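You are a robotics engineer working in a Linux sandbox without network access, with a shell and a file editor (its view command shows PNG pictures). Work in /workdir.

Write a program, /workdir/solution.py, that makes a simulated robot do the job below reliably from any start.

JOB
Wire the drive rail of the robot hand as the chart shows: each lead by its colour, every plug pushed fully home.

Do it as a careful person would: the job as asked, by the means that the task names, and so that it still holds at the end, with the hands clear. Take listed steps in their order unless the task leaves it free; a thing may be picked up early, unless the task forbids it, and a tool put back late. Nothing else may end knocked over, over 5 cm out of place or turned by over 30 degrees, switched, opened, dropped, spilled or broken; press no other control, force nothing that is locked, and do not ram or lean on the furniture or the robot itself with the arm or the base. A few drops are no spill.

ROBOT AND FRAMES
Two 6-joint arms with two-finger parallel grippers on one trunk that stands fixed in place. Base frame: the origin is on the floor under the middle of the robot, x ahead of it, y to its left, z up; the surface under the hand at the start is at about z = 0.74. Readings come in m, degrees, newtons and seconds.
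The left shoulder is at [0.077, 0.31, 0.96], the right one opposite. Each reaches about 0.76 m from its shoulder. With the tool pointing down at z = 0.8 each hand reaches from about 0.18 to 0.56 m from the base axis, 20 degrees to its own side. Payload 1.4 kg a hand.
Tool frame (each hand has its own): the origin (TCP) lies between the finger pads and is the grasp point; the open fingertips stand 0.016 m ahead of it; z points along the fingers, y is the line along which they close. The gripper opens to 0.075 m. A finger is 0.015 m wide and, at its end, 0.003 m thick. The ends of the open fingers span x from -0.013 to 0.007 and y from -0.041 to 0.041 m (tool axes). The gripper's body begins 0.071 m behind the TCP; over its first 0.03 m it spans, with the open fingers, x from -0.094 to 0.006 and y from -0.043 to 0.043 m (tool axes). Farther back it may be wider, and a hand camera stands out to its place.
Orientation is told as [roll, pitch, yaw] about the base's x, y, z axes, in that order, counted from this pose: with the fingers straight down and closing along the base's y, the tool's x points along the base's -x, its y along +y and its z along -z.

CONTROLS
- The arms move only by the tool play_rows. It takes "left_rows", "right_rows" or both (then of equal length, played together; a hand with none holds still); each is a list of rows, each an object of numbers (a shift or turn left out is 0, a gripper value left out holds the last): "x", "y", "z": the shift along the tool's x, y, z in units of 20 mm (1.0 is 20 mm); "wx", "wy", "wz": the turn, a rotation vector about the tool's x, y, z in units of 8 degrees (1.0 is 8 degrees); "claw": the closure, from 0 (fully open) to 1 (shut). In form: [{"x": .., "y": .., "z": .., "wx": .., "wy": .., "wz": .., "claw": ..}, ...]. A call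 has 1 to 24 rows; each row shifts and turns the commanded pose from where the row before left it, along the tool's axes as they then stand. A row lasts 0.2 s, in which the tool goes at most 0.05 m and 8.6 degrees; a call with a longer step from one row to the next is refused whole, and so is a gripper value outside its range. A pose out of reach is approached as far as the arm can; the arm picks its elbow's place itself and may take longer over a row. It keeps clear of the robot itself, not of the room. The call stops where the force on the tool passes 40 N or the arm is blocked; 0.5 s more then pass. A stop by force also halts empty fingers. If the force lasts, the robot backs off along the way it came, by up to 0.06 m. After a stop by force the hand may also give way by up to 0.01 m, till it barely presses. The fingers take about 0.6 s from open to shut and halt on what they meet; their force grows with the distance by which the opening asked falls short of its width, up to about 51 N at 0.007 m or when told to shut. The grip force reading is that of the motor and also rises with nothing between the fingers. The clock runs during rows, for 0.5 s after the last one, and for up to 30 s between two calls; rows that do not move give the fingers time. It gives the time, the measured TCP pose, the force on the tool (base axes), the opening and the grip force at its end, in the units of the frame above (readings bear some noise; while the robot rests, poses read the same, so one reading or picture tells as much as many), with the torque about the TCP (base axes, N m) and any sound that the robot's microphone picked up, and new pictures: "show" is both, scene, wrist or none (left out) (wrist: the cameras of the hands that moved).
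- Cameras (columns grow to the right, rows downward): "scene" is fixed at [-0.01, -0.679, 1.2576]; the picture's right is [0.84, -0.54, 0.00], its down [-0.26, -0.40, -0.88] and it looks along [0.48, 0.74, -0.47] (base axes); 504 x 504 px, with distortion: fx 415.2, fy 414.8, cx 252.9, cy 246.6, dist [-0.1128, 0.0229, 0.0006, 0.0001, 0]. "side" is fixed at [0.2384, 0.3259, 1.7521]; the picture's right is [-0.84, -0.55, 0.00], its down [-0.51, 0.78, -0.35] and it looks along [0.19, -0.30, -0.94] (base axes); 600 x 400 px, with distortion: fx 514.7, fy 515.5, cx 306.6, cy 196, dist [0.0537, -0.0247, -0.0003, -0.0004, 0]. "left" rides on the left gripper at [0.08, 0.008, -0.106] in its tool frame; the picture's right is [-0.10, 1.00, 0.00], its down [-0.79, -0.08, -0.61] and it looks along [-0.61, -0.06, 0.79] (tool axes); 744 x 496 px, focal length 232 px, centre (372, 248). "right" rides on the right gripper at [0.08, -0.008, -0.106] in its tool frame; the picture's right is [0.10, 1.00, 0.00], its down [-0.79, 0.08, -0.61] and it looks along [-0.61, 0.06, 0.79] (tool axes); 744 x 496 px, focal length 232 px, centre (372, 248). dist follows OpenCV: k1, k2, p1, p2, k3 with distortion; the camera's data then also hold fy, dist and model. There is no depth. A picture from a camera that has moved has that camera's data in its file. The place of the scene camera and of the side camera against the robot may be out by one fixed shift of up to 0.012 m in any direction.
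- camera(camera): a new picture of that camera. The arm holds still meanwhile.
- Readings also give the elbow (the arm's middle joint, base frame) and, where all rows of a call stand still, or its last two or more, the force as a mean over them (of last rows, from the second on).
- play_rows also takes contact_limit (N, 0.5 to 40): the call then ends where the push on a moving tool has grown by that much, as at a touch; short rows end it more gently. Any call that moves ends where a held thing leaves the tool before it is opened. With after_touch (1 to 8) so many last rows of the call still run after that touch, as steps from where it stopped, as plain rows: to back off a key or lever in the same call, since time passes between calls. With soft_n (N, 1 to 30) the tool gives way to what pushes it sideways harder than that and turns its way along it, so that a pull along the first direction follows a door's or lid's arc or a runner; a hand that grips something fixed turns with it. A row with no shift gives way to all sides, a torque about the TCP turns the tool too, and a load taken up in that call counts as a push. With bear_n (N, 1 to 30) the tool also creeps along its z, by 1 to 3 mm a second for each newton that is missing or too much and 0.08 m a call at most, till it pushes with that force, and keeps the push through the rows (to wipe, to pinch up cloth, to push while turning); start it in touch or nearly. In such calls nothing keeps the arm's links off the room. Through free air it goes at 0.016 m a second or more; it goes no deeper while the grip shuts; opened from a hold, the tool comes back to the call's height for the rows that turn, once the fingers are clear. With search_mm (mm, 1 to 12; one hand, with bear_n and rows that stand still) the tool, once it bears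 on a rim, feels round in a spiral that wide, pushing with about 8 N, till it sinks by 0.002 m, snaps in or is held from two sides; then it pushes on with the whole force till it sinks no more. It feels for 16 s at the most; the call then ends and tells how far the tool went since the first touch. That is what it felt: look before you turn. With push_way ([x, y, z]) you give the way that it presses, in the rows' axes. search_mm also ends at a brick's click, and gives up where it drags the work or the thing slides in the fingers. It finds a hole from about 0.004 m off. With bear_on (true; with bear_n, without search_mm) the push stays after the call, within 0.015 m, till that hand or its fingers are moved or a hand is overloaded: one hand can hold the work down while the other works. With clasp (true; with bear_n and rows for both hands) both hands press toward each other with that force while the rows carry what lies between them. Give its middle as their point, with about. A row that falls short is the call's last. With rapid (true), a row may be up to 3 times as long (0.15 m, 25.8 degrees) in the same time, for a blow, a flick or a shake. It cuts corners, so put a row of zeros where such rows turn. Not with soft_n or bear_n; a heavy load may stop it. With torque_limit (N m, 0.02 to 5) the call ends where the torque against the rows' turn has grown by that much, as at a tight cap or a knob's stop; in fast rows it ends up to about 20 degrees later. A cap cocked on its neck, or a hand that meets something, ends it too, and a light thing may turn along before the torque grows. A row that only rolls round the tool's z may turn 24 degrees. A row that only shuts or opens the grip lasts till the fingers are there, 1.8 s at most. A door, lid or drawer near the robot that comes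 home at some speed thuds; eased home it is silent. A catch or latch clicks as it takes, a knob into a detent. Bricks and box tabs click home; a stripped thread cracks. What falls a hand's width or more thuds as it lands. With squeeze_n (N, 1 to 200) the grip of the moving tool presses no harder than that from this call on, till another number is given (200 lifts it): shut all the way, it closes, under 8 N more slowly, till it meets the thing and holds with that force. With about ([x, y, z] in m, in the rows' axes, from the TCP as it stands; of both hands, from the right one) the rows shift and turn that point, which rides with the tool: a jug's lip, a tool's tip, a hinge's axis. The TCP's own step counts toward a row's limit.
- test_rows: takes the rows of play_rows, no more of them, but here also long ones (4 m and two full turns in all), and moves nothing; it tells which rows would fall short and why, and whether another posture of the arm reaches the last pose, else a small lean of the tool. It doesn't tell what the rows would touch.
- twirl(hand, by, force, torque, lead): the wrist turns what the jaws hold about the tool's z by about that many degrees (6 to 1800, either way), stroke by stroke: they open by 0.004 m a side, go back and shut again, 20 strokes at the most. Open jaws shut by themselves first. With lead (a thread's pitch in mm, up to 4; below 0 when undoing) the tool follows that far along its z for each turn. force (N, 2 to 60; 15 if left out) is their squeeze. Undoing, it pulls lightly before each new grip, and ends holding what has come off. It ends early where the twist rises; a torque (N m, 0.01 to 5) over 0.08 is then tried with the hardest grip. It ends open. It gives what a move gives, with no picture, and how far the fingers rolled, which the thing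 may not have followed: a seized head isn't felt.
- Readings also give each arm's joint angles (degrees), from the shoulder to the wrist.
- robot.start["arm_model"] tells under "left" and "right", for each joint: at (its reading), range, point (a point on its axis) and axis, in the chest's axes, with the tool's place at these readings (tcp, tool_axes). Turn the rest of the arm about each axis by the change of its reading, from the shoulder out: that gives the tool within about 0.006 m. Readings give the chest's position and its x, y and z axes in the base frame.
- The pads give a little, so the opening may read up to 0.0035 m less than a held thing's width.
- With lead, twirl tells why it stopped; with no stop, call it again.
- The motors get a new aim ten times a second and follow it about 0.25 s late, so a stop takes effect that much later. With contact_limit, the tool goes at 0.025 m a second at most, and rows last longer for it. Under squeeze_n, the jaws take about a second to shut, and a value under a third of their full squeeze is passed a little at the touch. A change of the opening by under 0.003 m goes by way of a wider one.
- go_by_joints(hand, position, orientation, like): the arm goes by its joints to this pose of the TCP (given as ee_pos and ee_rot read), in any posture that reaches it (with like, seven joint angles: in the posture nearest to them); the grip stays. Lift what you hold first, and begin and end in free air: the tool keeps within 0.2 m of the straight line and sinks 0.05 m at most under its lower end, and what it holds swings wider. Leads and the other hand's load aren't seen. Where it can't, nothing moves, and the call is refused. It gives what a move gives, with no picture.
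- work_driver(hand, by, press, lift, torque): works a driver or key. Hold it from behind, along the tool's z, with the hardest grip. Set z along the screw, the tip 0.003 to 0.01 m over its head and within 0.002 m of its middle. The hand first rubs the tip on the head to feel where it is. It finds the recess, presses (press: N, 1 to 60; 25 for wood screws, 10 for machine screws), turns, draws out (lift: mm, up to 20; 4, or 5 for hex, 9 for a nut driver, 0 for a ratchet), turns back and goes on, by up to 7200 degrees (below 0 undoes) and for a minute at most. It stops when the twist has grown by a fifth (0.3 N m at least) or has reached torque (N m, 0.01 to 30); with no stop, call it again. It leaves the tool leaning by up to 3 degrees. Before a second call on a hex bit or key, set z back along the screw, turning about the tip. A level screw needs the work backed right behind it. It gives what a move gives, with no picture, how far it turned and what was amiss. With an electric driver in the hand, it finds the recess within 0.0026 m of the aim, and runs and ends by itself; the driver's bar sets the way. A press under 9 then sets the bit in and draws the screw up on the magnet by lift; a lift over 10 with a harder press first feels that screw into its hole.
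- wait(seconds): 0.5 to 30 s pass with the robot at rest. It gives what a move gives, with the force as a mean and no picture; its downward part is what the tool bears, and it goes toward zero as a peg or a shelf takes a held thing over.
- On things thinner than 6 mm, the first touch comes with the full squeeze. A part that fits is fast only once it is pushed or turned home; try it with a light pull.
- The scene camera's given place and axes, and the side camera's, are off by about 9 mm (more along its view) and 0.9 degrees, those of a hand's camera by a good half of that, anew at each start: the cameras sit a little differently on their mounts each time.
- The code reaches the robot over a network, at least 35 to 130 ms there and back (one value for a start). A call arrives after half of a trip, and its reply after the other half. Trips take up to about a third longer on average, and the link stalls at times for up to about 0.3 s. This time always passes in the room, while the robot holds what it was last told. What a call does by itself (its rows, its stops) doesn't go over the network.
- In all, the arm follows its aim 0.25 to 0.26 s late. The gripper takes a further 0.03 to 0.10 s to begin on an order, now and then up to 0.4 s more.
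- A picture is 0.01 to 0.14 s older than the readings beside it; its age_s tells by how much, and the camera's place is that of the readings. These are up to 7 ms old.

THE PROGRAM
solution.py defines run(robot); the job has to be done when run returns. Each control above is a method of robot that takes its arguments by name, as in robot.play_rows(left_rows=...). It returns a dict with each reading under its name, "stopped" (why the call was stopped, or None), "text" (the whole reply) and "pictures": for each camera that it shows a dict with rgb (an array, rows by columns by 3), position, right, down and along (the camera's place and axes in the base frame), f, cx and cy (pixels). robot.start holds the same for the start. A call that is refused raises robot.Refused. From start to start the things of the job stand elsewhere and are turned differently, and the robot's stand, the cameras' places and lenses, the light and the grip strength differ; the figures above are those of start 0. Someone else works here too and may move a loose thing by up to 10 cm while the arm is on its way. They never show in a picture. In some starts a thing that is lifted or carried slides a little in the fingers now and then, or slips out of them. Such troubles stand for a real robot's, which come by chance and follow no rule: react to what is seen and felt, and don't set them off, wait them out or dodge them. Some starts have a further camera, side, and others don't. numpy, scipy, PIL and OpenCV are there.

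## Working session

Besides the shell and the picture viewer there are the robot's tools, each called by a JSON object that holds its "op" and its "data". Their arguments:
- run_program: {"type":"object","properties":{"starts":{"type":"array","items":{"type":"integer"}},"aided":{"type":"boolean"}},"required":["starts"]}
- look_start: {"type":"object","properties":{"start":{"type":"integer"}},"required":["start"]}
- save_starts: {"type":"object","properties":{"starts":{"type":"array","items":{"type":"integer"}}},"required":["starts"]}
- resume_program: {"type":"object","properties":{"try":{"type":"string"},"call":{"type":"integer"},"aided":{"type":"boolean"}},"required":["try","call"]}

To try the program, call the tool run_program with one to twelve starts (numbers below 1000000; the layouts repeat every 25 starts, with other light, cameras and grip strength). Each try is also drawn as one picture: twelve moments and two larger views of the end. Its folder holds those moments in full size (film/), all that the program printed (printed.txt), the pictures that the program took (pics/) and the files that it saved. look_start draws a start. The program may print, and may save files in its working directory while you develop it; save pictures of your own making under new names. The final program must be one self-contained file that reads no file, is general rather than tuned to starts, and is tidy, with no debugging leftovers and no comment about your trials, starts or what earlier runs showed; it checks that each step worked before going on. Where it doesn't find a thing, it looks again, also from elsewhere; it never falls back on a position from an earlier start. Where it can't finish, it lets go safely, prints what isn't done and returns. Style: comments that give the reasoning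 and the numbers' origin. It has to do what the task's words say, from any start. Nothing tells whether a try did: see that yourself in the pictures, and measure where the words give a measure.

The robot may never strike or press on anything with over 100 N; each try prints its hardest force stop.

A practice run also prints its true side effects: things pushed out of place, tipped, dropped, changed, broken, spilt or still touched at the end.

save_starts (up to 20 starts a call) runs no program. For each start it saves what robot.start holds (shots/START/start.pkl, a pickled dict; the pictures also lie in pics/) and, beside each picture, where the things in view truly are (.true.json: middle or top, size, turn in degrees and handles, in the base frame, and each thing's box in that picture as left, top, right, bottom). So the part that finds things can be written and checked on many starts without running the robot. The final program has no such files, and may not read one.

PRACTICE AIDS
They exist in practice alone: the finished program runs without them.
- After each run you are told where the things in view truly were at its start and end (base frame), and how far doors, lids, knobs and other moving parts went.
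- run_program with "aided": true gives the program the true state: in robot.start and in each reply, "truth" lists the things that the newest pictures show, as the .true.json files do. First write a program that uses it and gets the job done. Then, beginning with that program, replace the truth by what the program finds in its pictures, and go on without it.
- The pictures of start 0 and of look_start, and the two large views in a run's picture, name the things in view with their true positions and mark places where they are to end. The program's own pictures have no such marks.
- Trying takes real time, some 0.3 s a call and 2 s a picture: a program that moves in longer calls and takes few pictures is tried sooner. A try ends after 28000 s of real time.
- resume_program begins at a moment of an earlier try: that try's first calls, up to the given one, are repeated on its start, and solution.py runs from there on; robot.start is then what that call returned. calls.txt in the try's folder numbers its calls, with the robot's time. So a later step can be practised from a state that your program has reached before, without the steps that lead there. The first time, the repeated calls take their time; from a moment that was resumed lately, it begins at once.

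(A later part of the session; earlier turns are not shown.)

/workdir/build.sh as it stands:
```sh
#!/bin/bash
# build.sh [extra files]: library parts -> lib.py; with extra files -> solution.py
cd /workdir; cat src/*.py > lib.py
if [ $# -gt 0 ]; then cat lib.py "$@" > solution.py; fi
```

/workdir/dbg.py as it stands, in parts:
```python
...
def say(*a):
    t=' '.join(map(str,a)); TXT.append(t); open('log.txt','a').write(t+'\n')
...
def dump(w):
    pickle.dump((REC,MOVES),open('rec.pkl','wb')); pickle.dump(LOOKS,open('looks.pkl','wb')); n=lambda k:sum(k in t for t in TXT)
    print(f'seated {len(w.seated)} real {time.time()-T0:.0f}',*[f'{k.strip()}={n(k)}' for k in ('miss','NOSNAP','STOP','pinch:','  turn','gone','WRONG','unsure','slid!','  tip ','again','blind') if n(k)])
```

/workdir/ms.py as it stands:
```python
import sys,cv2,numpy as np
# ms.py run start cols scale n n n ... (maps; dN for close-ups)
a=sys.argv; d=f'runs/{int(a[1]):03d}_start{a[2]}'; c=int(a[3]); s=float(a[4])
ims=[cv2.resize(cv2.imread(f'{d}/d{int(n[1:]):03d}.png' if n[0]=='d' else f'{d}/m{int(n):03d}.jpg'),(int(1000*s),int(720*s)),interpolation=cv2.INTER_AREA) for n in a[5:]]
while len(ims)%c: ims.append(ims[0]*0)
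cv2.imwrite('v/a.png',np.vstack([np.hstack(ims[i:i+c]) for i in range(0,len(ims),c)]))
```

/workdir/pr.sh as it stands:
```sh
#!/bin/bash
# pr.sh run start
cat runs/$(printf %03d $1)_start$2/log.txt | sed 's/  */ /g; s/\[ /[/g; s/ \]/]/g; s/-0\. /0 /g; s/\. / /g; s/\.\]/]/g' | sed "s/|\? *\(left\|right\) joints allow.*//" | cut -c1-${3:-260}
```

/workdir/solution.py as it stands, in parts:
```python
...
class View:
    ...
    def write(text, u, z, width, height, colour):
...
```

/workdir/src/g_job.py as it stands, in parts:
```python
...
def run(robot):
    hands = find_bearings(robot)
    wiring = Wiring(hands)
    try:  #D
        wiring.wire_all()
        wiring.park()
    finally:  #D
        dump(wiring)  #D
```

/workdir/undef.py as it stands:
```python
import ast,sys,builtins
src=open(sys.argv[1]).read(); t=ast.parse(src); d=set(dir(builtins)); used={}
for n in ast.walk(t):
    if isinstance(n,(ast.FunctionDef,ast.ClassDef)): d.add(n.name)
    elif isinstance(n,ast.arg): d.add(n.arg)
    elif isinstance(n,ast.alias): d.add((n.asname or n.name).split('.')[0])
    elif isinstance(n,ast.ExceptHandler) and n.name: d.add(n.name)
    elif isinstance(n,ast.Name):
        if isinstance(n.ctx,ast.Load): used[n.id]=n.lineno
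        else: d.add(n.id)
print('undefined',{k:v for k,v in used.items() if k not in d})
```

{"op": "run_program", "data": {"starts": [38,43,44,49,41,48]}}

```text
start 38: the program crashed; ended at 76 s after 36 calls; force stops 0; side effects: rail lead bus a a is still touched; picture: runs/016_start38/film.png
truly, at the start (base frame, m): red lead middle [0.289, 0.21, 0.745]; red plug middle [0.341, 0.303, 0.747], turned 156.0 degrees; red plug middle [0.37, 0.268, 0.748], turned 115.0 degrees; yellow lead middle [0.315, 0.242, 0.745]; yellow plug middle [0.415, 0.214, 0.747], turned -120.0 degrees; yellow plug middle [0.391, 0.173, 0.747], turned -118.0 degrees; blue lead middle [0.354, 0.099, 0.743]; blue plug middle [0.451, 0.113, 0.747], turned -96.0 degrees; blue plug middle [0.446, 0.065, 0.747], turned -96.0 degrees; green lead middle [0.274, 0.024, 0.743]; green plug middle [0.362, 0.026, 0.747], turned -105.0 degrees; green plug middle [0.35, -0.02, 0.747], turned -105.0 degrees; green lead middle [0.309, -0.139, 0.743]; green plug middle [0.393, -0.113, 0.747], turned -89.0 degrees; green plug middle [0.394, -0.161, 0.747], turned -88.0 degrees; green lead middle [0.287, -0.221, 0.743]
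truly, at the end (base frame, m): red lead middle [0.289, 0.21, 0.745]; red plug middle [0.341, 0.303, 0.747], turned 156.0 degrees; red plug middle [0.37, 0.268, 0.748], turned 115.0 degrees; yellow lead middle [0.315, 0.242, 0.745]; yellow plug middle [0.415, 0.214, 0.747], turned -120.0 degrees; yellow plug middle [0.391, 0.173, 0.747], turned -118.0 degrees; blue lead middle [0.354, 0.099, 0.743]; blue plug middle [0.451, 0.113, 0.747], turned -96.0 degrees; blue plug middle [0.446, 0.065, 0.747], turned -96.0 degrees; green lead middle [0.369, -0.027, 0.754]; green plug middle [0.455, 0.004, 0.783], turned -90.0 degrees; green plug middle [0.441, -0.096, 0.747], turned -118.0 degrees; green lead middle [0.309, -0.139, 0.743]; green plug middle [0.393, -0.113, 0.747], turned -89.0 degrees; green plug middle [0.394, -0.161, 0.747], turned -88.0 degrees; green lead middle [0.287, -0.221, 0.743]
seated 0 real 154
Traceback (most recent call last):
  File "solution.py", line 1456, in run
    wiring.wire_all()
    ~~~~~~~~~~~~~~~^^
  File "solution.py", line 1438, in wire_all
    self.wire(lead, todo)
    ~~~~~~~~~^^^^^^^^^^^^
  File "solution.py", line 1386, in wire
    failures = 0 if plug and self.seat(colour, plug, u, failures) else failures + (1 if plug else 3)
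                             ~~~~~~~~~^^^^^^^^^^^^^^^^^^^^^^^^^^^
  File "solution.py", line 1298, in seat
    return self.plug_in(hand, colour, plug, u)
           ~~~~~~~~~~~~^^^^^^^^^^^^^^^^^^^^^^^
  File "solution.py", line 1204, in plug_in
    held = self.enter(hand, colour, held, u)
  File "solution.py", line 1141, in enter
    held = self.held_now(hand, colour, held)
  File "solution.py", line 1125, in held_now
    note(hand, view, "standoff", colour, plug, before=before, share=share, px=shift, off=plug.inv()(middle_of(seen)) + [13, 0, 0], da=ang(plug.inv() * seen)[1], SLID=slid * "slid!", clear=clearance(colour, hand.pose.inv() * seen if slid else held))  #D
                                                                                                                                                                      ~~~~~^~~~~~~~~
TypeError: can't multiply sequence by non-int of type 'numpy.bool'

start 43: the program crashed; ended at 71 s after 34 calls; force stops 0; side effects: rail lead bus a b is still touched; picture: runs/016_start43/film.png
truly, at the start (base frame, m): red lead middle [0.311, 0.253, 0.743]; red plug middle [0.42, 0.246, 0.747], turned -106.0 degrees; red plug middle [0.406, 0.2, 0.747], turned -106.0 degrees; yellow lead middle [0.322, 0.07, 0.743]; yellow plug middle [0.419, 0.109, 0.747], turned -81.0 degrees; yellow plug middle [0.426, 0.061, 0.747], turned -81.0 degrees; blue lead middle [0.368, -0.026, 0.743]; blue plug middle [0.461, 0.009, 0.747], turned -84.0 degrees; blue plug middle [0.466, -0.039, 0.747], turned -84.0 degrees; green lead middle [0.366, -0.096, 0.743]; green plug middle [0.454, -0.107, 0.747], turned -113.0 degrees; green plug middle [0.435, -0.151, 0.747], turned -113.0 degrees; green lead middle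 [0.322, -0.222, 0.743]; green plug middle [0.405, -0.194, 0.747], turned -87.0 degrees; green plug middle [0.408, -0.242, 0.747], turned -87.0 degrees; green lead middle [0.405, -0.314, 0.743]
truly, at the end (base frame, m): red lead middle [0.311, 0.253, 0.743]; red plug middle [0.42, 0.246, 0.747], turned -106.0 degrees; red plug middle [0.406, 0.2, 0.747], turned -106.0 degrees; yellow lead middle [0.322, 0.07, 0.743]; yellow plug middle [0.419, 0.109, 0.747], turned -81.0 degrees; yellow plug middle [0.426, 0.061, 0.747], turned -81.0 degrees; blue lead middle [0.368, -0.025, 0.743]; blue plug middle [0.461, 0.009, 0.747], turned -84.0 degrees; blue plug middle [0.466, -0.039, 0.747], turned -84.0 degrees; green lead middle [0.413, -0.141, 0.757]; green plug middle [0.487, -0.099, 0.747], turned -78.0 degrees; green plug middle [0.504, -0.153, 0.782], turned -90.0 degrees; green lead middle [0.322, -0.222, 0.743]; green plug middle [0.405, -0.194, 0.747], turned -87.0 degrees; green plug middle [0.408, -0.242, 0.747], turned -87.0 degrees; green lead middle [0.405, -0.314, 0.743]
seated 0 real 145
Traceback (most recent call last):
  File "solution.py", line 1456, in run
    wiring.wire_all()
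    ~~~~~~~~~~~~~~~^^
  File "solution.py", line 1438, in wire_all
    self.wire(lead, todo)
    ~~~~~~~~~^^^^^^^^^^^^
  File "solution.py", line 1386, in wire
    failures = 0 if plug and self.seat(colour, plug, u, failures) else failures + (1 if plug else 3)
                             ~~~~~~~~~^^^^^^^^^^^^^^^^^^^^^^^^^^^
  File "solution.py", line 1298, in seat
    return self.plug_in(hand, colour, plug, u)
           ~~~~~~~~~~~~^^^^^^^^^^^^^^^^^^^^^^^
  File "solution.py", line 1204, in plug_in
    held = self.enter(hand, colour, held, u)
  File "solution.py", line 1141, in enter
    held = self.held_now(hand, colour, held)
  File "solution.py", line 1125, in held_now
    note(hand, view, "standoff", colour, plug, before=before, share=share, px=shift, off=plug.inv()(middle_of(seen)) + [13, 0, 0], da=ang(plug.inv() * seen)[1], SLID=slid * "slid!", clear=clearance(colour, hand.pose.inv() * seen if slid else held))  #D
                                                                                                                                                                      ~~~~~^~~~~~~~~
TypeError: can't multiply sequence by non-int of type 'numpy.bool'

start 44: the program crashed; ended at 76 s after 39 calls; force stops 0; side effects: rail lead touch b is still touched; picture: runs/016_start44/film.png
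truly, at the start (base frame, m): red lead middle [0.278, 0.206, 0.743]; red plug middle [0.371, 0.266, 0.748], turned -69.0 degrees; red plug middle [0.385, 0.22, 0.747], turned -66.0 degrees; yellow lead middle [0.368, 0.22, 0.743]; yellow plug middle [0.471, 0.218, 0.747], turned -104.0 degrees; yellow plug middle [0.46, 0.172, 0.747], turned -104.0 degrees; blue lead middle [0.401, -0.044, 0.744]; blue plug middle [0.477, 0.026, 0.747], turned -59.0 degrees; blue plug middle [0.489, -0.016, 0.747], turned -56.0 degrees; green lead middle [0.396, -0.106, 0.745]; green plug middle [0.475, -0.077, 0.747], turned -88.0 degrees; green plug middle [0.486, -0.116, 0.747], turned -83.0 degrees; green lead middle [0.344, -0.197, 0.743]; green plug middle [0.416, -0.145, 0.747], turned -70.0 degrees; green plug middle [0.432, -0.19, 0.747], turned -70.0 degrees; green lead middle [0.308, -0.309, 0.743]
truly, at the end (base frame, m): red lead middle [0.278, 0.206, 0.743]; red plug middle [0.371, 0.266, 0.748], turned -69.0 degrees; red plug middle [0.385, 0.22, 0.747], turned -66.0 degrees; yellow lead middle [0.368, 0.22, 0.743]; yellow plug middle [0.471, 0.218, 0.747], turned -104.0 degrees; yellow plug middle [0.46, 0.172, 0.747], turned -104.0 degrees; blue lead middle [0.405, -0.021, 0.754]; blue plug middle [0.478, 0.033, 0.747], turned -73.0 degrees; blue plug middle [0.502, -0.005, 0.782], turned -90.0 degrees; green lead middle [0.4, -0.084, 0.745]; green plug middle [0.485, -0.071, 0.747], turned -100.0 degrees; green plug middle [0.485, -0.114, 0.747], turned -94.0 degrees; green lead middle [0.344, -0.197, 0.743]; green plug middle [0.416, -0.145, 0.747], turned -70.0 degrees; green plug middle [0.432, -0.19, 0.747], turned -70.0 degrees; green lead middle [0.308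, -0.309, 0.743]
seated 0 real 132
Traceback (most recent call last):
  File "solution.py", line 1456, in run
    wiring.wire_all()
    ~~~~~~~~~~~~~~~^^
  File "solution.py", line 1438, in wire_all
    self.wire(lead, todo)
    ~~~~~~~~~^^^^^^^^^^^^
  File "solution.py", line 1386, in wire
    failures = 0 if plug and self.seat(colour, plug, u, failures) else failures + (1 if plug else 3)
                             ~~~~~~~~~^^^^^^^^^^^^^^^^^^^^^^^^^^^
  File "solution.py", line 1298, in seat
    return self.plug_in(hand, colour, plug, u)
           ~~~~~~~~~~~~^^^^^^^^^^^^^^^^^^^^^^^
  File "solution.py", line 1204, in plug_in
    held = self.enter(hand, colour, held, u)
  File "solution.py", line 1141, in enter
    held = self.held_now(hand, colour, held)
  File "solution.py", line 1125, in held_now
    note(hand, view, "standoff", colour, plug, before=before, share=share, px=shift, off=plug.inv()(middle_of(seen)) + [13, 0, 0], da=ang(plug.inv() * seen)[1], SLID=slid * "slid!", clear=clearance(colour, hand.pose.inv() * seen if slid else held))  #D
                                                                                                                                                                      ~~~~~^~~~~~~~~
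TypeError: can't multiply sequence by non-int of type 'numpy.bool'

start 49: the program crashed; ended at 75 s after 36 calls; force stops 0; side effects: rail lead touch b is still touched; picture: runs/016_start49/film.png
truly, at the start (base frame, m): red lead middle [0.252, 0.288, 0.744]; red plug middle [0.359, 0.307, 0.747], turned -92.0 degrees; red plug middle [0.357, 0.259, 0.747], turned -94.0 degrees; yellow lead middle [0.347, 0.255, 0.743]; yellow plug middle [0.451, 0.25, 0.747], turned -106.0 degrees; yellow plug middle [0.437, 0.204, 0.747], turned -106.0 degrees; blue lead middle [0.323, 0.129, 0.743]; blue plug middle [0.422, 0.124, 0.747], turned -107.0 degrees; blue plug middle [0.407, 0.078, 0.747], turned -107.0 degrees; green lead middle [0.35, -0.082, 0.743]; green plug middle [0.41, -0.017, 0.747], turned -57.0 degrees; green plug middle [0.434, -0.058, 0.747], turned -59.0 degrees; green lead middle [0.377, -0.139, 0.759]; green plug middle [0.459, -0.12, 0.748], turned -125.0 degrees; green plug middle [0.46, -0.155, 0.75], turned -10.0 degrees; green lead middle [0.352, -0.198, 0.743]
truly, at the end (base frame, m): red lead middle [0.252, 0.288, 0.744]; red plug middle [0.359, 0.307, 0.747], turned -92.0 degrees; red plug middle [0.357, 0.259, 0.747], turned -94.0 degrees; yellow lead middle [0.347, 0.255, 0.743]; yellow plug middle [0.451, 0.25, 0.747], turned -106.0 degrees; yellow plug middle [0.437, 0.204, 0.747], turned -106.0 degrees; blue lead middle [0.351, 0.058, 0.754]; blue plug middle [0.428, 0.126, 0.747], turned -67.0 degrees; blue plug middle [0.453, 0.042, 0.781], turned -90.0 degrees; green lead middle [0.35, -0.082, 0.743]; green plug middle [0.41, -0.017, 0.747], turned -57.0 degrees; green plug middle [0.434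, -0.058, 0.747], turned -59.0 degrees; green lead middle [0.377, -0.139, 0.759]; green plug middle [0.459, -0.12, 0.748], turned -125.0 degrees; green plug middle [0.46, -0.155, 0.75], turned -10.0 degrees; green lead middle [0.352, -0.198, 0.743]
seated 0 real 148
Traceback (most recent call last):
  File "solution.py", line 1456, in run
    wiring.wire_all()
    ~~~~~~~~~~~~~~~^^
  File "solution.py", line 1438, in wire_all
    self.wire(lead, todo)
    ~~~~~~~~~^^^^^^^^^^^^
  File "solution.py", line 1386, in wire
    failures = 0 if plug and self.seat(colour, plug, u, failures) else failures + (1 if plug else 3)
                             ~~~~~~~~~^^^^^^^^^^^^^^^^^^^^^^^^^^^
  File "solution.py", line 1298, in seat
    return self.plug_in(hand, colour, plug, u)
           ~~~~~~~~~~~~^^^^^^^^^^^^^^^^^^^^^^^
  File "solution.py", line 1204, in plug_in
    held = self.enter(hand, colour, held, u)
  File "solution.py", line 1141, in enter
    held = self.held_now(hand, colour, held)
  File "solution.py", line 1125, in held_now
    note(hand, view, "standoff", colour, plug, before=before, share=share, px=shift, off=plug.inv()(middle_of(seen)) + [13, 0, 0], da=ang(plug.inv() * seen)[1], SLID=slid * "slid!", clear=clearance(colour, hand.pose.inv() * seen if slid else held))  #D
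                                                                                                                                                                      ~~~~~^~~~~~~~~
TypeError: can't multiply sequence by non-int of type 'numpy.bool'

start 41: the program crashed; ended at 85 s after 42 calls; force stops 0; side effects: rail lead bus a b is still touched; picture: runs/016_start41/film.png
truly, at the start (base frame, m): red lead middle [0.381, 0.412, 0.743]; red plug middle [0.487, 0.439, 0.747], turned -89.0 degrees; red plug middle [0.488, 0.391, 0.747], turned -89.0 degrees; yellow lead middle [0.327, 0.316, 0.743]; yellow plug middle [0.43, 0.326, 0.747], turned -98.0 degrees; yellow plug middle [0.423, 0.278, 0.747], turned -98.0 degrees; blue lead middle [0.384, 0.146, 0.743]; blue plug middle [0.445, 0.218, 0.747], turned -60.0 degrees; blue plug middle [0.481, 0.18, 0.747], turned -58.0 degrees; green lead middle [0.382, 0.117, 0.747]; green plug middle [0.468, 0.083, 0.747], turned -126.0 degrees; green plug middle [0.436, 0.053, 0.747], turned -119.0 degrees; green lead middle [0.408, -0.029, 0.743]; green plug middle [0.496, -0.016, 0.747], turned -98.0 degrees; green plug middle [0.489, -0.064, 0.747], turned -98.0 degrees; green lead middle [0.364, -0.146, 0.743]
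truly, at the end (base frame, m): red lead middle [0.381, 0.412, 0.743]; red plug middle [0.487, 0.439, 0.747], turned -89.0 degrees; red plug middle [0.488, 0.391, 0.747], turned -89.0 degrees; yellow lead middle [0.327, 0.316, 0.743]; yellow plug middle [0.43, 0.326, 0.747], turned -98.0 degrees; yellow plug middle [0.423, 0.278, 0.747], turned -98.0 degrees; blue lead middle [0.384, 0.146, 0.743]; blue plug middle [0.445, 0.218, 0.747], turned -59.0 degrees; blue plug middle [0.481, 0.18, 0.747], turned -58.0 degrees; green lead middle [0.416, 0.06, 0.757]; green plug middle [0.496, 0.084, 0.747], turned -92.0 degrees; green plug middle [0.504, 0.046, 0.781], turned -90.0 degrees; green lead middle [0.408, -0.029, 0.743]; green plug middle [0.496, -0.016, 0.747], turned -98.0 degrees; green plug middle [0.489, -0.064, 0.747], turned -98.0 degrees; green lead middle [0.364, -0.146, 0.743]
seated 0 real 139
Traceback (most recent call last):
  File "solution.py", line 1456, in run
    wiring.wire_all()
    ~~~~~~~~~~~~~~~^^
  File "solution.py", line 1438, in wire_all
    self.wire(lead, todo)
    ~~~~~~~~~^^^^^^^^^^^^
  File "solution.py", line 1386, in wire
    failures = 0 if plug and self.seat(colour, plug, u, failures) else failures + (1 if plug else 3)
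                             ~~~~~~~~~^^^^^^^^^^^^^^^^^^^^^^^^^^^
  File "solution.py", line 1298, in seat
    return self.plug_in(hand, colour, plug, u)
           ~~~~~~~~~~~~^^^^^^^^^^^^^^^^^^^^^^^
  File "solution.py", line 1204, in plug_in
    held = self.enter(hand, colour, held, u)
  File "solution.py", line 1141, in enter
    held = self.held_now(hand, colour, held)
  File "solution.py", line 1125, in held_now
    note(hand, view, "standoff", colour, plug, before=before, share=share, px=shift, off=plug.inv()(middle_of(seen)) + [13, 0, 0], da=ang(plug.inv() * seen)[1], SLID=slid * "slid!", clear=clearance(colour, hand.pose.inv() * seen if slid else held))  #D
                                                                                                                                                                      ~~~~~^~~~~~~~~
TypeError: can't multiply sequence by non-int of type 'numpy.bool'

start 48: the program crashed; ended at 71 s after 35 calls; force stops 0; side effects: rail lead stop a is still touched; picture: runs/016_start48/film.png
truly, at the start (base frame, m): red lead middle [0.299, 0.268, 0.743]; red plug middle [0.407, 0.26, 0.747], turned -107.0 degrees; red plug middle [0.393, 0.214, 0.747], turned -107.0 degrees; yellow lead middle [0.301, 0.106, 0.743]; yellow plug middle [0.405, 0.112, 0.747], turned -100.0 degrees; yellow plug middle [0.397, 0.065, 0.747], turned -100.0 degrees; blue lead middle [0.334, -0.088, 0.744]; blue plug middle [0.42, -0.04, 0.747], turned -75.0 degrees; blue plug middle [0.432, -0.086, 0.747], turned -75.0 degrees; green lead middle [0.282, -0.133, 0.743]; green plug middle [0.361, -0.093, 0.747], turned -78.0 degrees; green plug middle [0.37, -0.141, 0.747], turned -79.0 degrees; green lead middle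 [0.275, -0.23, 0.743]; green plug middle [0.362, -0.214, 0.747], turned -95.0 degrees; green plug middle [0.357, -0.262, 0.747], turned -95.0 degrees; green lead middle [0.259, -0.368, 0.743]
truly, at the end (base frame, m): red lead middle [0.299, 0.268, 0.743]; red plug middle [0.407, 0.26, 0.747], turned -107.0 degrees; red plug middle [0.393, 0.214, 0.747], turned -107.0 degrees; yellow lead middle [0.341, 0.149, 0.754]; yellow plug middle [0.454, 0.156, 0.782], turned -90.0 degrees; yellow plug middle [0.402, 0.06, 0.747], turned -125.0 degrees; blue lead middle [0.334, -0.088, 0.744]; blue plug middle [0.42, -0.04, 0.747], turned -75.0 degrees; blue plug middle [0.432, -0.086, 0.747], turned -75.0 degrees; green lead middle [0.282, -0.133, 0.743]; green plug middle [0.361, -0.093, 0.747], turned -78.0 degrees; green plug middle [0.37, -0.141, 0.747], turned -79.0 degrees; green lead middle [0.275, -0.23, 0.743]; green plug middle [0.362, -0.214, 0.747], turned -95.0 degrees; green plug middle [0.357, -0.262, 0.747], turned -95.0 degrees; green lead middle [0.259, -0.368, 0.743]
seated 0 real 148
Traceback (most recent call last):
  File "solution.py", line 1456, in run
    wiring.wire_all()
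    ~~~~~~~~~~~~~~~^^
  File "solution.py", line 1438, in wire_all
    self.wire(lead, todo)
    ~~~~~~~~~^^^^^^^^^^^^
  File "solution.py", line 1386, in wire
    failures = 0 if plug and self.seat(colour, plug, u, failures) else failures + (1 if plug else 3)
                             ~~~~~~~~~^^^^^^^^^^^^^^^^^^^^^^^^^^^
  File "solution.py", line 1298, in seat
    return self.plug_in(hand, colour, plug, u)
           ~~~~~~~~~~~~^^^^^^^^^^^^^^^^^^^^^^^
  File "solution.py", line 1204, in plug_in
    held = self.enter(hand, colour, held, u)
  File "solution.py", line 1141, in enter
    held = self.held_now(hand, colour, held)
  File "solution.py", line 1125, in held_now
    note(hand, view, "standoff", colour, plug, before=before, share=share, px=shift, off=plug.inv()(middle_of(seen)) + [13, 0, 0], da=ang(plug.inv() * seen)[1], SLID=slid * "slid!", clear=clearance(colour, hand.pose.inv() * seen if slid else held))  #D
                                                                                                                                                                      ~~~~~^~~~~~~~~
TypeError: can't multiply sequence by non-int of type 'numpy.bool'
```

```bash
cd /workdir && python - <<'E'
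def sub(f,a,b):
    s=open(f).read(); assert s.count(a)==1,(f,a[:60],s.count(a)); open(f,'w').write(s.replace(a,b))
G='src/g_job.py'
sub(G,'SLID=slid * "slid!"','SLID="slid!" if slid else ""')
sub(G,'''    finally:  #D
        dump(wiring)  #D''','''    except Exception:  #D
        import traceback; say(traceback.format_exc()); print("CRASH", traceback.format_exc()[-250:])  #D
    dump(wiring)  #D''')
E
./build.sh dbg.py && python undef.py solution.py && cp solution.py sol_v4.py; ./pr.sh 16 38 200 | tail -12; python -m pyflakes solution.py 2>&1 | head -5
```

```text
undefined {}
 m2 survey rryyggggggggbb n 45
 travel off [5.5 14.3 2.7] [0.7 -0.1 -0.6]
 m3 survey yyggggggggbb n 44
 plan 0:2.3 78:1.0 151:0.6 330:0.0 427:11.3 521:11.0 615:0.0
== ('green', 330, 387)
 pair [1.5 1125.6 2804.1]
 m4 green 330 crowd 0.000 right [-133.3 -308.4 6] [4.2 -0.3 -13.9] rryyggggggb n 36
 67 r d1 hover: [-118.7 -312.2 5.3] [1.8 0.1 -14.5] share 1.00 moved [1.9 -0.7 -0.8] w 24.3 n 42 
 71 r d2 shut: [-119 -311.2 6.7] [0.1 -0.2 -14.4] share 0.63 heel 1.89 covered 0.00 ahead 1.68 high 0.40 w 15.1 n 36 
 carry [-0.3 1.2 -1.8] w 15.0 
 carry [0.1 -3.5 1.2] w 15.0 
 carry [1.2 -1.3 0.9] w 15.0 
python3.13: No module named pyflakes
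```

{"op": "run_program", "data": {"starts": [38,43,44,49,41,48]}}

```text
start 38: the program ran to its end; ended at 2289 s after 1634 calls; force stops 2, the hardest at 45 N; side effects: none; picture: runs/017_start38/film.png
truly, at the start (base frame, m): red lead middle [0.289, 0.21, 0.745]; red plug middle [0.341, 0.303, 0.747], turned 156.0 degrees; red plug middle [0.37, 0.268, 0.748], turned 115.0 degrees; yellow lead middle [0.315, 0.242, 0.745]; yellow plug middle [0.415, 0.214, 0.747], turned -120.0 degrees; yellow plug middle [0.391, 0.173, 0.747], turned -118.0 degrees; blue lead middle [0.354, 0.099, 0.743]; blue plug middle [0.451, 0.113, 0.747], turned -96.0 degrees; blue plug middle [0.446, 0.065, 0.747], turned -96.0 degrees; green lead middle [0.274, 0.024, 0.743]; green plug middle [0.362, 0.026, 0.747], turned -105.0 degrees; green plug middle [0.35, -0.02, 0.747], turned -105.0 degrees; green lead middle [0.309, -0.139, 0.743]; green plug middle [0.393, -0.113, 0.747], turned -89.0 degrees; green plug middle [0.394, -0.161, 0.747], turned -88.0 degrees; green lead middle [0.287, -0.221, 0.743]
truly, at the end (base frame, m): red lead middle [0.397, 0.218, 0.769]; red plug middle [0.481, 0.12, 0.781], turned -107.0 degrees; red plug middle [0.481, 0.334, 0.779], turned 90.0 degrees; yellow lead middle [0.397, 0.18, 0.764]; yellow plug middle [0.484, 0.257, 0.78], turned -90.0 degrees; yellow plug middle [0.484, 0.081, 0.78], turned -91.0 degrees; blue lead middle [0.415, 0.089, 0.78]; blue plug middle [0.484, 0.184, 0.78], turned -89.0 degrees; blue plug middle [0.484, 0.043, 0.78], turned -90.0 degrees; green lead middle [0.4, -0.023, 0.766]; green plug middle [0.483, 0.005, 0.78], turned -90.0 degrees; green plug middle [0.483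, -0.052, 0.78], turned -89.0 degrees; green lead middle [0.399, -0.119, 0.771]; green plug middle [0.483, -0.092, 0.781], turned -90.0 degrees; green plug middle [0.483, -0.146, 0.781], turned -90.0 degrees; green lead middle [0.398, -0.213, 0.772]
seated 14 real 3773 NOSNAP=3 STOP=7 pinch:=9 turn=4 gone=6 slid!=2 again=4

start 43: the program ran to its end; ended at 1190 s after 877 calls; force stops 1, the hardest at 40 N; side effects: none; picture: runs/017_start43/film.png
truly, at the start (base frame, m): red lead middle [0.311, 0.253, 0.743]; red plug middle [0.42, 0.246, 0.747], turned -106.0 degrees; red plug middle [0.406, 0.2, 0.747], turned -106.0 degrees; yellow lead middle [0.322, 0.07, 0.743]; yellow plug middle [0.419, 0.109, 0.747], turned -81.0 degrees; yellow plug middle [0.426, 0.061, 0.747], turned -81.0 degrees; blue lead middle [0.368, -0.026, 0.743]; blue plug middle [0.461, 0.009, 0.747], turned -84.0 degrees; blue plug middle [0.466, -0.039, 0.747], turned -84.0 degrees; green lead middle [0.366, -0.096, 0.743]; green plug middle [0.454, -0.107, 0.747], turned -113.0 degrees; green plug middle [0.435, -0.151, 0.747], turned -113.0 degrees; green lead middle [0.322, -0.222, 0.743]; green plug middle [0.405, -0.194, 0.747], turned -87.0 degrees; green plug middle [0.408, -0.242, 0.747], turned -87.0 degrees; green lead middle [0.405, -0.314, 0.743]
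truly, at the end (base frame, m): red lead middle [0.442, 0.128, 0.764]; red plug middle [0.532, 0.235, 0.78], turned -90.0 degrees; red plug middle [0.532, 0.019, 0.78], turned -91.0 degrees; yellow lead middle [0.445, 0.069, 0.762]; yellow plug middle [0.534, 0.157, 0.78], turned -90.0 degrees; yellow plug middle [0.534, -0.019, 0.78], turned -91.0 degrees; blue lead middle [0.446, 0.012, 0.762]; blue plug middle [0.534, 0.084, 0.78], turned -90.0 degrees; blue plug middle [0.534, -0.057, 0.78], turned -90.0 degrees; green lead middle [0.449, -0.124, 0.77]; green plug middle [0.533, -0.095, 0.78], turned -90.0 degrees; green plug middle [0.533, -0.152, 0.78], turned -90.0 degrees; green lead middle [0.449, -0.219, 0.77]; green plug middle [0.533, -0.192, 0.78], turned -90.0 degrees; green plug middle [0.533, -0.246, 0.78], turned -90.0 degrees; green lead middle [0.449, -0.313, 0.77]
seated 14 real 2053 STOP=2 pinch:=6

start 44: the program ran to its end; ended at 1640 s after 1204 calls; force stops 0; side effects: none; picture: runs/017_start44/film.png
truly, at the start (base frame, m): red lead middle [0.278, 0.206, 0.743]; red plug middle [0.371, 0.266, 0.748], turned -69.0 degrees; red plug middle [0.385, 0.22, 0.747], turned -66.0 degrees; yellow lead middle [0.368, 0.22, 0.743]; yellow plug middle [0.471, 0.218, 0.747], turned -104.0 degrees; yellow plug middle [0.46, 0.172, 0.747], turned -104.0 degrees; blue lead middle [0.401, -0.044, 0.744]; blue plug middle [0.477, 0.026, 0.747], turned -59.0 degrees; blue plug middle [0.489, -0.016, 0.747], turned -56.0 degrees; green lead middle [0.396, -0.106, 0.745]; green plug middle [0.475, -0.077, 0.747], turned -88.0 degrees; green plug middle [0.486, -0.116, 0.747], turned -83.0 degrees; green lead middle [0.344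, -0.197, 0.743]; green plug middle [0.416, -0.145, 0.747], turned -70.0 degrees; green plug middle [0.432, -0.19, 0.747], turned -70.0 degrees; green lead middle [0.308, -0.309, 0.743]
truly, at the end (base frame, m): red lead middle [0.442, 0.178, 0.764]; red plug middle [0.532, 0.285, 0.78], turned -90.0 degrees; red plug middle [0.532, 0.069, 0.781], turned -91.0 degrees; yellow lead middle [0.444, 0.12, 0.761]; yellow plug middle [0.534, 0.207, 0.78], turned -90.0 degrees; yellow plug middle [0.534, 0.031, 0.78], turned -91.0 degrees; blue lead middle [0.447, 0.06, 0.76]; blue plug middle [0.534, 0.134, 0.78], turned -91.0 degrees; blue plug middle [0.534, -0.007, 0.78], turned -90.0 degrees; green lead middle [0.449, -0.073, 0.775]; green plug middle [0.533, -0.045, 0.781], turned -90.0 degrees; green plug middle [0.533, -0.102, 0.78], turned -91.0 degrees; green lead middle [0.449, -0.184, 0.768]; green plug middle [0.533, -0.142, 0.78], turned -90.0 degrees; green plug middle [0.526, -0.2, 0.778], turned -78.0 degrees; green lead middle [0.428, -0.273, 0.761]
seated 10 real 3030 miss=3 STOP=1 pinch:=18 again=5

start 49: the program ran to its end; ended at 951 s after 683 calls; force stops 0; side effects: none; picture: runs/017_start49/film.png
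truly, at the start (base frame, m): red lead middle [0.252, 0.288, 0.744]; red plug middle [0.359, 0.307, 0.747], turned -92.0 degrees; red plug middle [0.357, 0.259, 0.747], turned -94.0 degrees; yellow lead middle [0.347, 0.255, 0.743]; yellow plug middle [0.451, 0.25, 0.747], turned -106.0 degrees; yellow plug middle [0.437, 0.204, 0.747], turned -106.0 degrees; blue lead middle [0.323, 0.129, 0.743]; blue plug middle [0.422, 0.124, 0.747], turned -107.0 degrees; blue plug middle [0.407, 0.078, 0.747], turned -107.0 degrees; green lead middle [0.35, -0.082, 0.743]; green plug middle [0.41, -0.017, 0.747], turned -57.0 degrees; green plug middle [0.434, -0.058, 0.747], turned -59.0 degrees; green lead middle [0.377, -0.139, 0.759]; green plug middle [0.459, -0.12, 0.748], turned -125.0 degrees; green plug middle [0.46, -0.155, 0.75], turned -10.0 degrees; green lead middle [0.352, -0.198, 0.743]
truly, at the end (base frame, m): red lead middle [0.392, 0.228, 0.764]; red plug middle [0.481, 0.335, 0.781], turned -89.0 degrees; red plug middle [0.482, 0.119, 0.78], turned -91.0 degrees; yellow lead middle [0.395, 0.17, 0.761]; yellow plug middle [0.484, 0.257, 0.78], turned -90.0 degrees; yellow plug middle [0.484, 0.081, 0.78], turned -91.0 degrees; blue lead middle [0.396, 0.112, 0.76]; blue plug middle [0.484, 0.184, 0.78], turned -90.0 degrees; blue plug middle [0.484, 0.043, 0.78], turned -90.0 degrees; green lead middle [0.399, -0.024, 0.77]; green plug middle [0.483, 0.005, 0.78], turned -90.0 degrees; green plug middle [0.483, -0.052, 0.78], turned -90.0 degrees; green lead middle [0.398, -0.12, 0.778]; green plug middle [0.483, -0.092, 0.78], turned -90.0 degrees; green plug middle [0.483, -0.146, 0.78], turned -90.0 degrees; green lead middle [0.4, -0.214, 0.763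]
seated 14 real 1658 pinch:=6 tip=1

start 41: the program ran to its end; ended at 1159 s after 846 calls; force stops 0; side effects: none; picture: runs/017_start41/film.png
truly, at the start (base frame, m): red lead middle [0.381, 0.412, 0.743]; red plug middle [0.487, 0.439, 0.747], turned -89.0 degrees; red plug middle [0.488, 0.391, 0.747], turned -89.0 degrees; yellow lead middle [0.327, 0.316, 0.743]; yellow plug middle [0.43, 0.326, 0.747], turned -98.0 degrees; yellow plug middle [0.423, 0.278, 0.747], turned -98.0 degrees; blue lead middle [0.384, 0.146, 0.743]; blue plug middle [0.445, 0.218, 0.747], turned -60.0 degrees; blue plug middle [0.481, 0.18, 0.747], turned -58.0 degrees; green lead middle [0.382, 0.117, 0.747]; green plug middle [0.468, 0.083, 0.747], turned -126.0 degrees; green plug middle [0.436, 0.053, 0.747], turned -119.0 degrees; green lead middle [0.408, -0.029, 0.743]; green plug middle [0.496, -0.016, 0.747], turned -98.0 degrees; green plug middle [0.489, -0.064, 0.747], turned -98.0 degrees; green lead middle [0.364, -0.146, 0.743]
truly, at the end (base frame, m): red lead middle [0.442, 0.327, 0.762]; red plug middle [0.532, 0.435, 0.78], turned -89.0 degrees; red plug middle [0.532, 0.219, 0.78], turned -91.0 degrees; yellow lead middle [0.445, 0.266, 0.759]; yellow plug middle [0.533, 0.357, 0.78], turned -89.0 degrees; yellow plug middle [0.534, 0.181, 0.78], turned -91.0 degrees; blue lead middle [0.446, 0.212, 0.762]; blue plug middle [0.534, 0.284, 0.78], turned -90.0 degrees; blue plug middle [0.534, 0.143, 0.78], turned -90.0 degrees; green lead middle [0.449, 0.077, 0.77]; green plug middle [0.533, 0.105, 0.78], turned -90.0 degrees; green plug middle [0.533, 0.048, 0.78], turned -90.0 degrees; green lead middle [0.449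, -0.019, 0.77]; green plug middle [0.533, 0.008, 0.78], turned -90.0 degrees; green plug middle [0.533, -0.046, 0.78], turned -90.0 degrees; green lead middle [0.449, -0.113, 0.77]
seated 14 real 1902 STOP=1 pinch:=4

start 48: the program ran to its end; ended at 1432 s after 1301 calls; force stops 1, the hardest at 48 N; side effects: none; picture: runs/017_start48/film.png
truly, at the start (base frame, m): red lead middle [0.299, 0.268, 0.743]; red plug middle [0.407, 0.26, 0.747], turned -107.0 degrees; red plug middle [0.393, 0.214, 0.747], turned -107.0 degrees; yellow lead middle [0.301, 0.106, 0.743]; yellow plug middle [0.405, 0.112, 0.747], turned -100.0 degrees; yellow plug middle [0.397, 0.065, 0.747], turned -100.0 degrees; blue lead middle [0.334, -0.088, 0.744]; blue plug middle [0.42, -0.04, 0.747], turned -75.0 degrees; blue plug middle [0.432, -0.086, 0.747], turned -75.0 degrees; green lead middle [0.282, -0.133, 0.743]; green plug middle [0.361, -0.093, 0.747], turned -78.0 degrees; green plug middle [0.37, -0.141, 0.747], turned -79.0 degrees; green lead middle [0.275, -0.23, 0.743]; green plug middle [0.362, -0.214, 0.747], turned -95.0 degrees; green plug middle [0.357, -0.262, 0.747], turned -95.0 degrees; green lead middle [0.259, -0.368, 0.743]
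truly, at the end (base frame, m): red lead middle [0.392, 0.127, 0.762]; red plug middle [0.482, 0.235, 0.78], turned -90.0 degrees; red plug middle [0.482, 0.019, 0.78], turned -91.0 degrees; yellow lead middle [0.395, 0.069, 0.762]; yellow plug middle [0.484, 0.157, 0.78], turned -90.0 degrees; yellow plug middle [0.484, -0.019, 0.78], turned -91.0 degrees; blue lead middle [0.394, 0.014, 0.766]; blue plug middle [0.484, 0.084, 0.78], turned -90.0 degrees; blue plug middle [0.483, -0.057, 0.78], turned -90.0 degrees; green lead middle [0.399, -0.123, 0.769]; green plug middle [0.483, -0.095, 0.78], turned -90.0 degrees; green plug middle [0.483, -0.152, 0.78], turned -91.0 degrees; green lead middle [0.399, -0.219, 0.771]; green plug middle [0.483, -0.192, 0.78], turned -90.0 degrees; green plug middle [0.483, -0.246, 0.78], turned -90.0 degrees; green lead middle [0.398, -0.313, 0.779]
seated 14 real 2546 STOP=2 pinch:=11 turn=7
```

```bash
cd /workdir; cat > tr.sh <<'E'
#!/bin/bash
# tr.sh run start : terse story of a try
./pr.sh $1 $2 400 | python -c "
import sys,re
out=[]
for l in sys.stdin:
    l=l.strip()
    if l.startswith('=='): out.append('\n'+l[3:])
    elif m:=re.match(r'(m\d+) (\w+) (\d+) crowd (\S+) (\w+) (\[.*?\]) \[\S+ \S+ (\S+)\]',l): out.append(f'{m[1]}:{m[3]} c{float(m[4]):.2f} {m[5][0]} {[round(float(x)) for x in m[6][1:-1].split()[:2]]} y{float(m[7]):.0f}'.replace(', ',','))
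    elif m:=re.match(r'(m\d+) gone',l): out.append(m[1]+'GONE')
    elif m:=re.match(r'\d+ \w (d\d+) pinch.*way \[(\S+) (\S+) .* w (\S+)',l): out.append(f'{m[1]}pinch({float(m[2]):.0f},{float(m[3]):.0f}){\"\" if float(m[4])>1 else \"EMPTY\"};')
    elif m:=re.match(r'\d+ \w (d\d+) hover.*share (\S+)',l):
        if float(m[2])<.4: out.append(m[1]+'HOVERBAD;')
    elif m:=re.match(r'\d+ \w (d\d+) shut.*share (\S+) heel \S+ covered (\S+) ahead (\S+) high (\S+) w (\S+)',l):
        s,c,a,h,w=map(float,m.groups()[1:])
        if s<.4 or c>.05 or not -4.5<a<3 or h>2.5 or min(abs(w-15),abs(w-12.3))>=1 or abs(w-13.3)<.5: out.append(f'{m[1]}shut(s{s} c{c} a{a:.0f} h{h:.0f} w{w});')
    elif 'slid!' in l: out.append(l.split()[2]+'SLID')
    elif l.split()[0] in ('in','miss','NOSNAP','again','STOP','turn','tip','blind','unsure','PAIR'): out.append({'in':'IN |'}.get(l.split()[0],l.split()[0] if l.split()[0] not in('unsure','PAIR') else l))
    elif l.startswith('seats'): out.append('\n'+' '.join(f'{u}:{g}/{s}' for u,g,s in re.findall(r'(\d+): (\S+)/(\S+)',l) if float(g)>0.3 or float(s)<.45)+' (seats)')
print(' '.join(out))
"
E
chmod +x tr.sh; ./tr.sh 17 44; ./tr.sh 17 38
```

```text
('blue', 151, 292) m4:292 c0.00 r [-56,-302] y34 IN | m6:151 c0.00 l [-52,-235] y19 IN | 
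('yellow', 78, 254) m10:78 c0.00 l [-75,-66] y-14 IN | m12:254 c0.02 l [-66,-145] y-24 d10pinch(-34,6); m14:254 c0.00 l [-96,-145] y-32 IN | 
('green', 330, 387) m18:387 c0.00 r [-77,-380] y-48 IN | m20:330 c0.00 F [-19,-332] y-51 d17pinch(-49,-8)EMPTY; m22:330 c0.01 F [-19,-315] y-42 d18pinch(-48,-15); m24:330 c0.02 r [-93,-255] y54 d20shut(s0.14 c0.14 a1 h1 w15.1); m26:330 c0.02 r [-94,-255] y54 d21pinch(-30,-40)EMPTY; m28:330 c0.01 r [-96,-253] y53 d23shut(s0.33 c0.04 a1 h1 w15.1); m30:330 c0.01 r [-96,-252] y54 d24pinch(-30,-40); m32:330 c0.01 r [-110,-255] y61 d26shut(s0.34 c0.03 a-1 h-0 w15.1); m34:330 c0.01 r [-111,-255] y61 d28shut(s0.34 c0.05 a0 h1 w15.1); m36:330 c0.01 r [-112,-254] y61 d29pinch(-43,-26); 
('red', 0, 216) m40:0 c0.00 l [-180,-4] y27 IN | m42:216 c0.07 l [-135,-149] y-8 d33pinch(-50,7); m44:216 c0.00 l [-205,-159] y-86 IN | 
 (seats) 
('green', 330, 387) m53:330 c0.00 r [-158,-278] y76 IN | 
('green', 427, 481) m58:427 c0.00 r [-130,-431] y20 IN | m60:481 c0.00 r [-52,-503] y-30 IN | 
('green', 521, 575) m65:575 c0.00 r [-149,-584] y22 miss miss miss STOP IN | m67:521 c0.04 r [-132,-470] y76 d52pinch(-34,-10)EMPTY; m69:521 c0.05 r [-131,-470] y73 d53pinch(-34,-8)EMPTY; m71:521 c0.04 r [-132,-469] y76 d55shut(s0.11 c0.0 a12 h12 w3.8); m73:521 c0.04 r [-129,-465] y77 d56pinch(-34,-10); m75:521 c0.03 r [-132,-470] y74 d57pinch(-34,-8); m77:521 c0.04 r [-131,-471] y73 d59shut(s0.68 c0.0 a4 h13 w2.2); m79:521 c0.02 r [-128,-467] y74 d60pinch(-34,-8)EMPTY; m81:521 c0.00 r [-125,-455] y71 d62shut(s0.16 c0.0 a5 h12 w0.0); m83:521 c0.00 r [-122,-452] y71 d63pinch(-34,-7); 
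151:1.1/0.72 481:2.7/0.82 (seats) again again 
151:2.1/0.68 481:0.8/0.97 (seats) again again 
 (seats) 
('green', 521, 575) m100:521 c0.00 r [-122,-450] y75 d69shut(s0.52 c0.0 a6 h12 w0.0); m102:521 c0.00 r [-120,-448] y74 d71shut(s0.25 c0.0 a6 h12 w0.0); m104:521 c0.00 r [-118,-445] y72 d72pinch(-49,-11); m106:521 c0.02 r [-115,-446] y73 d73pinch(-49,-11); m108:521 c0.02 r [-112,-446] y74 d74pinch(-49,-12); m110:521 c0.03 r [-107,-452] y71 d76shut(s0.09 c0.0 a8 h11 w0.0); m112:521 c0.03 r [-104,-450] y69 d77pinch(-51,-41); m114:521 c0.00 r [-94,-468] y59 d79shut(s0.52 c0.0 a9 h12 w0.0); m116:521 c0.01 r [-91,-465] y59 d80pinch(-70,-39)EMPTY; 
427:3.2/0.37 481:9.1/0.22 (seats) again 
 (seats)

('green', 330, 387) m4:330 c0.00 r [-133,-308] y-14 IN | m9:387 c0.00 r [-52,-435] y-36 IN | 
('green', 427, 481) m14:481 c0.00 r [-101,-496] y1 IN | m19:427 c0.00 F [-26,-411] y12 d10pinch(-34,-7); m24:427 c0.00 r [-48,-409] y28 d12shut(s0.71 c0.0 a5 h2 w15.0); IN | 
('green', 521, 575) m29:521 c0.00 r [-121,-552] y-13 STOP NOSNAP m33:521 c0.00 r [-108,-550] y-8 IN | m35:575 c0.00 r [-101,-620] y-61 IN | 
('green', 615, 669) m43:615 c0.00 N [-186,-644] y6 turn m47:615 c0.00 r [-142,-635] y0 STOP IN | m49:669 c0.00 r [-127,-717] y-74 STOP m51:669 c0.00 r [-126,-719] y-73 STOP IN | 
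('blue', 151, 292) m59:292 c0.00 l [-50,-270] y-6 IN | m61:151 c0.00 l [-42,-221] y15 IN | 
('yellow', 78, 254) m65:78 c0.00 l [-81,-120] y-30 d42SLID STOP STOP NOSNAP m69:78 c0.00 l [-74,-116] y-31 IN | m71:254 c0.00 l [-62,-184] y-26 d48shut(s0.56 c0.3 a0 h0 w12.6); m73:254 c0.00 l [-61,-184] y-27 d50shut(s0.61 c0.22 a1 h1 w12.6); m75:254 c0.00 l [-61,-184] y-28 d51pinch(-30,-19); m77:254 c0.00 l [-95,-211] y-44 d53shut(s0.61 c0.11 a-0 h-0 w12.6); m79:254 c0.00 l [-95,-212] y-46 d55shut(s0.65 c0.12 a-1 h-0 w12.6); m81:254 c0.00 l [-95,-212] y-46 d56pinch(-16,63); m83:254 c0.02 l [-106,-163] y-42 d57pinch(-19,29); m85:254 c0.01 l [-116,-167] y-55 IN | 
('red', 0, 216) m89:0 c0.23 N [-158,-22] y104 d61pinch(-36,-35); m93:0 c0.11 N [-190,-60] y110 d62pinch(34,-6)EMPTY; m97:0 c0.11 N [-191,-59] y113 d63pinch(-19,-46)EMPTY; m101:0 c0.08 N [-191,-58] y111 d64pinch(-21,-46)EMPTY; m105:0 c0.01 N [-191,-58] y108 turn m109:0 c0.00 l [-105,-62] y50 d67pinch(-35,-3); m113:0 c0.00 l [-134,-53] y69 IN | m115:216 c0.00 N [-205,-51] y178 turn m117:216 c0.00 N [-133,9] y117 turn m119GONE m121GONE m123:216 c0.00 l [-75,10] y62 d76shut(s0.29 c0.0 a2 h-1 w12.6); m125GONE m127GONE m129GONE m131GONE 
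78:2.8/0.73 387:1.0/0.67 575:0.8/0.87 669:1.0/1.00 (seats) again 
387:1.1/0.80 575:7.4/0.80 615:0.4/0.93 669:6.0/0.01 (seats) again 
575:7.8/0.40 (seats) 
('red', 0, 216) m148:216 c0.00 l [-74,13] y60 d85SLID IN | 
('green', 615, 669) m156:669 c0.00 r [-32,-688] y-18 d87shut(s0.74 c0.0 a3 h-0 w15.0); NOSNAP m161:669 c0.00 r [-29,-692] y-18 d92shut(s0.69 c0.0 a3 h-0 w15.1); IN | 
78:2.2/0.57 575:8.3/0.43 (seats) STOP again 
78:2.1/0.57 575:0.0/0.00 615:0.5/0.94 (seats) again 
615:0.4/0.94 (seats) 
('green', 521, 575) m185:575 c0.00 r [-26,-580] y-11 IN | 
216:0.4/0.89 615:0.5/0.94 (seats)
```

```bash
cd /workdir && python ms.py 17 44 3 0.52 20 22 24 d20 53 65 67 d55 81
```

```text
(no output)
```

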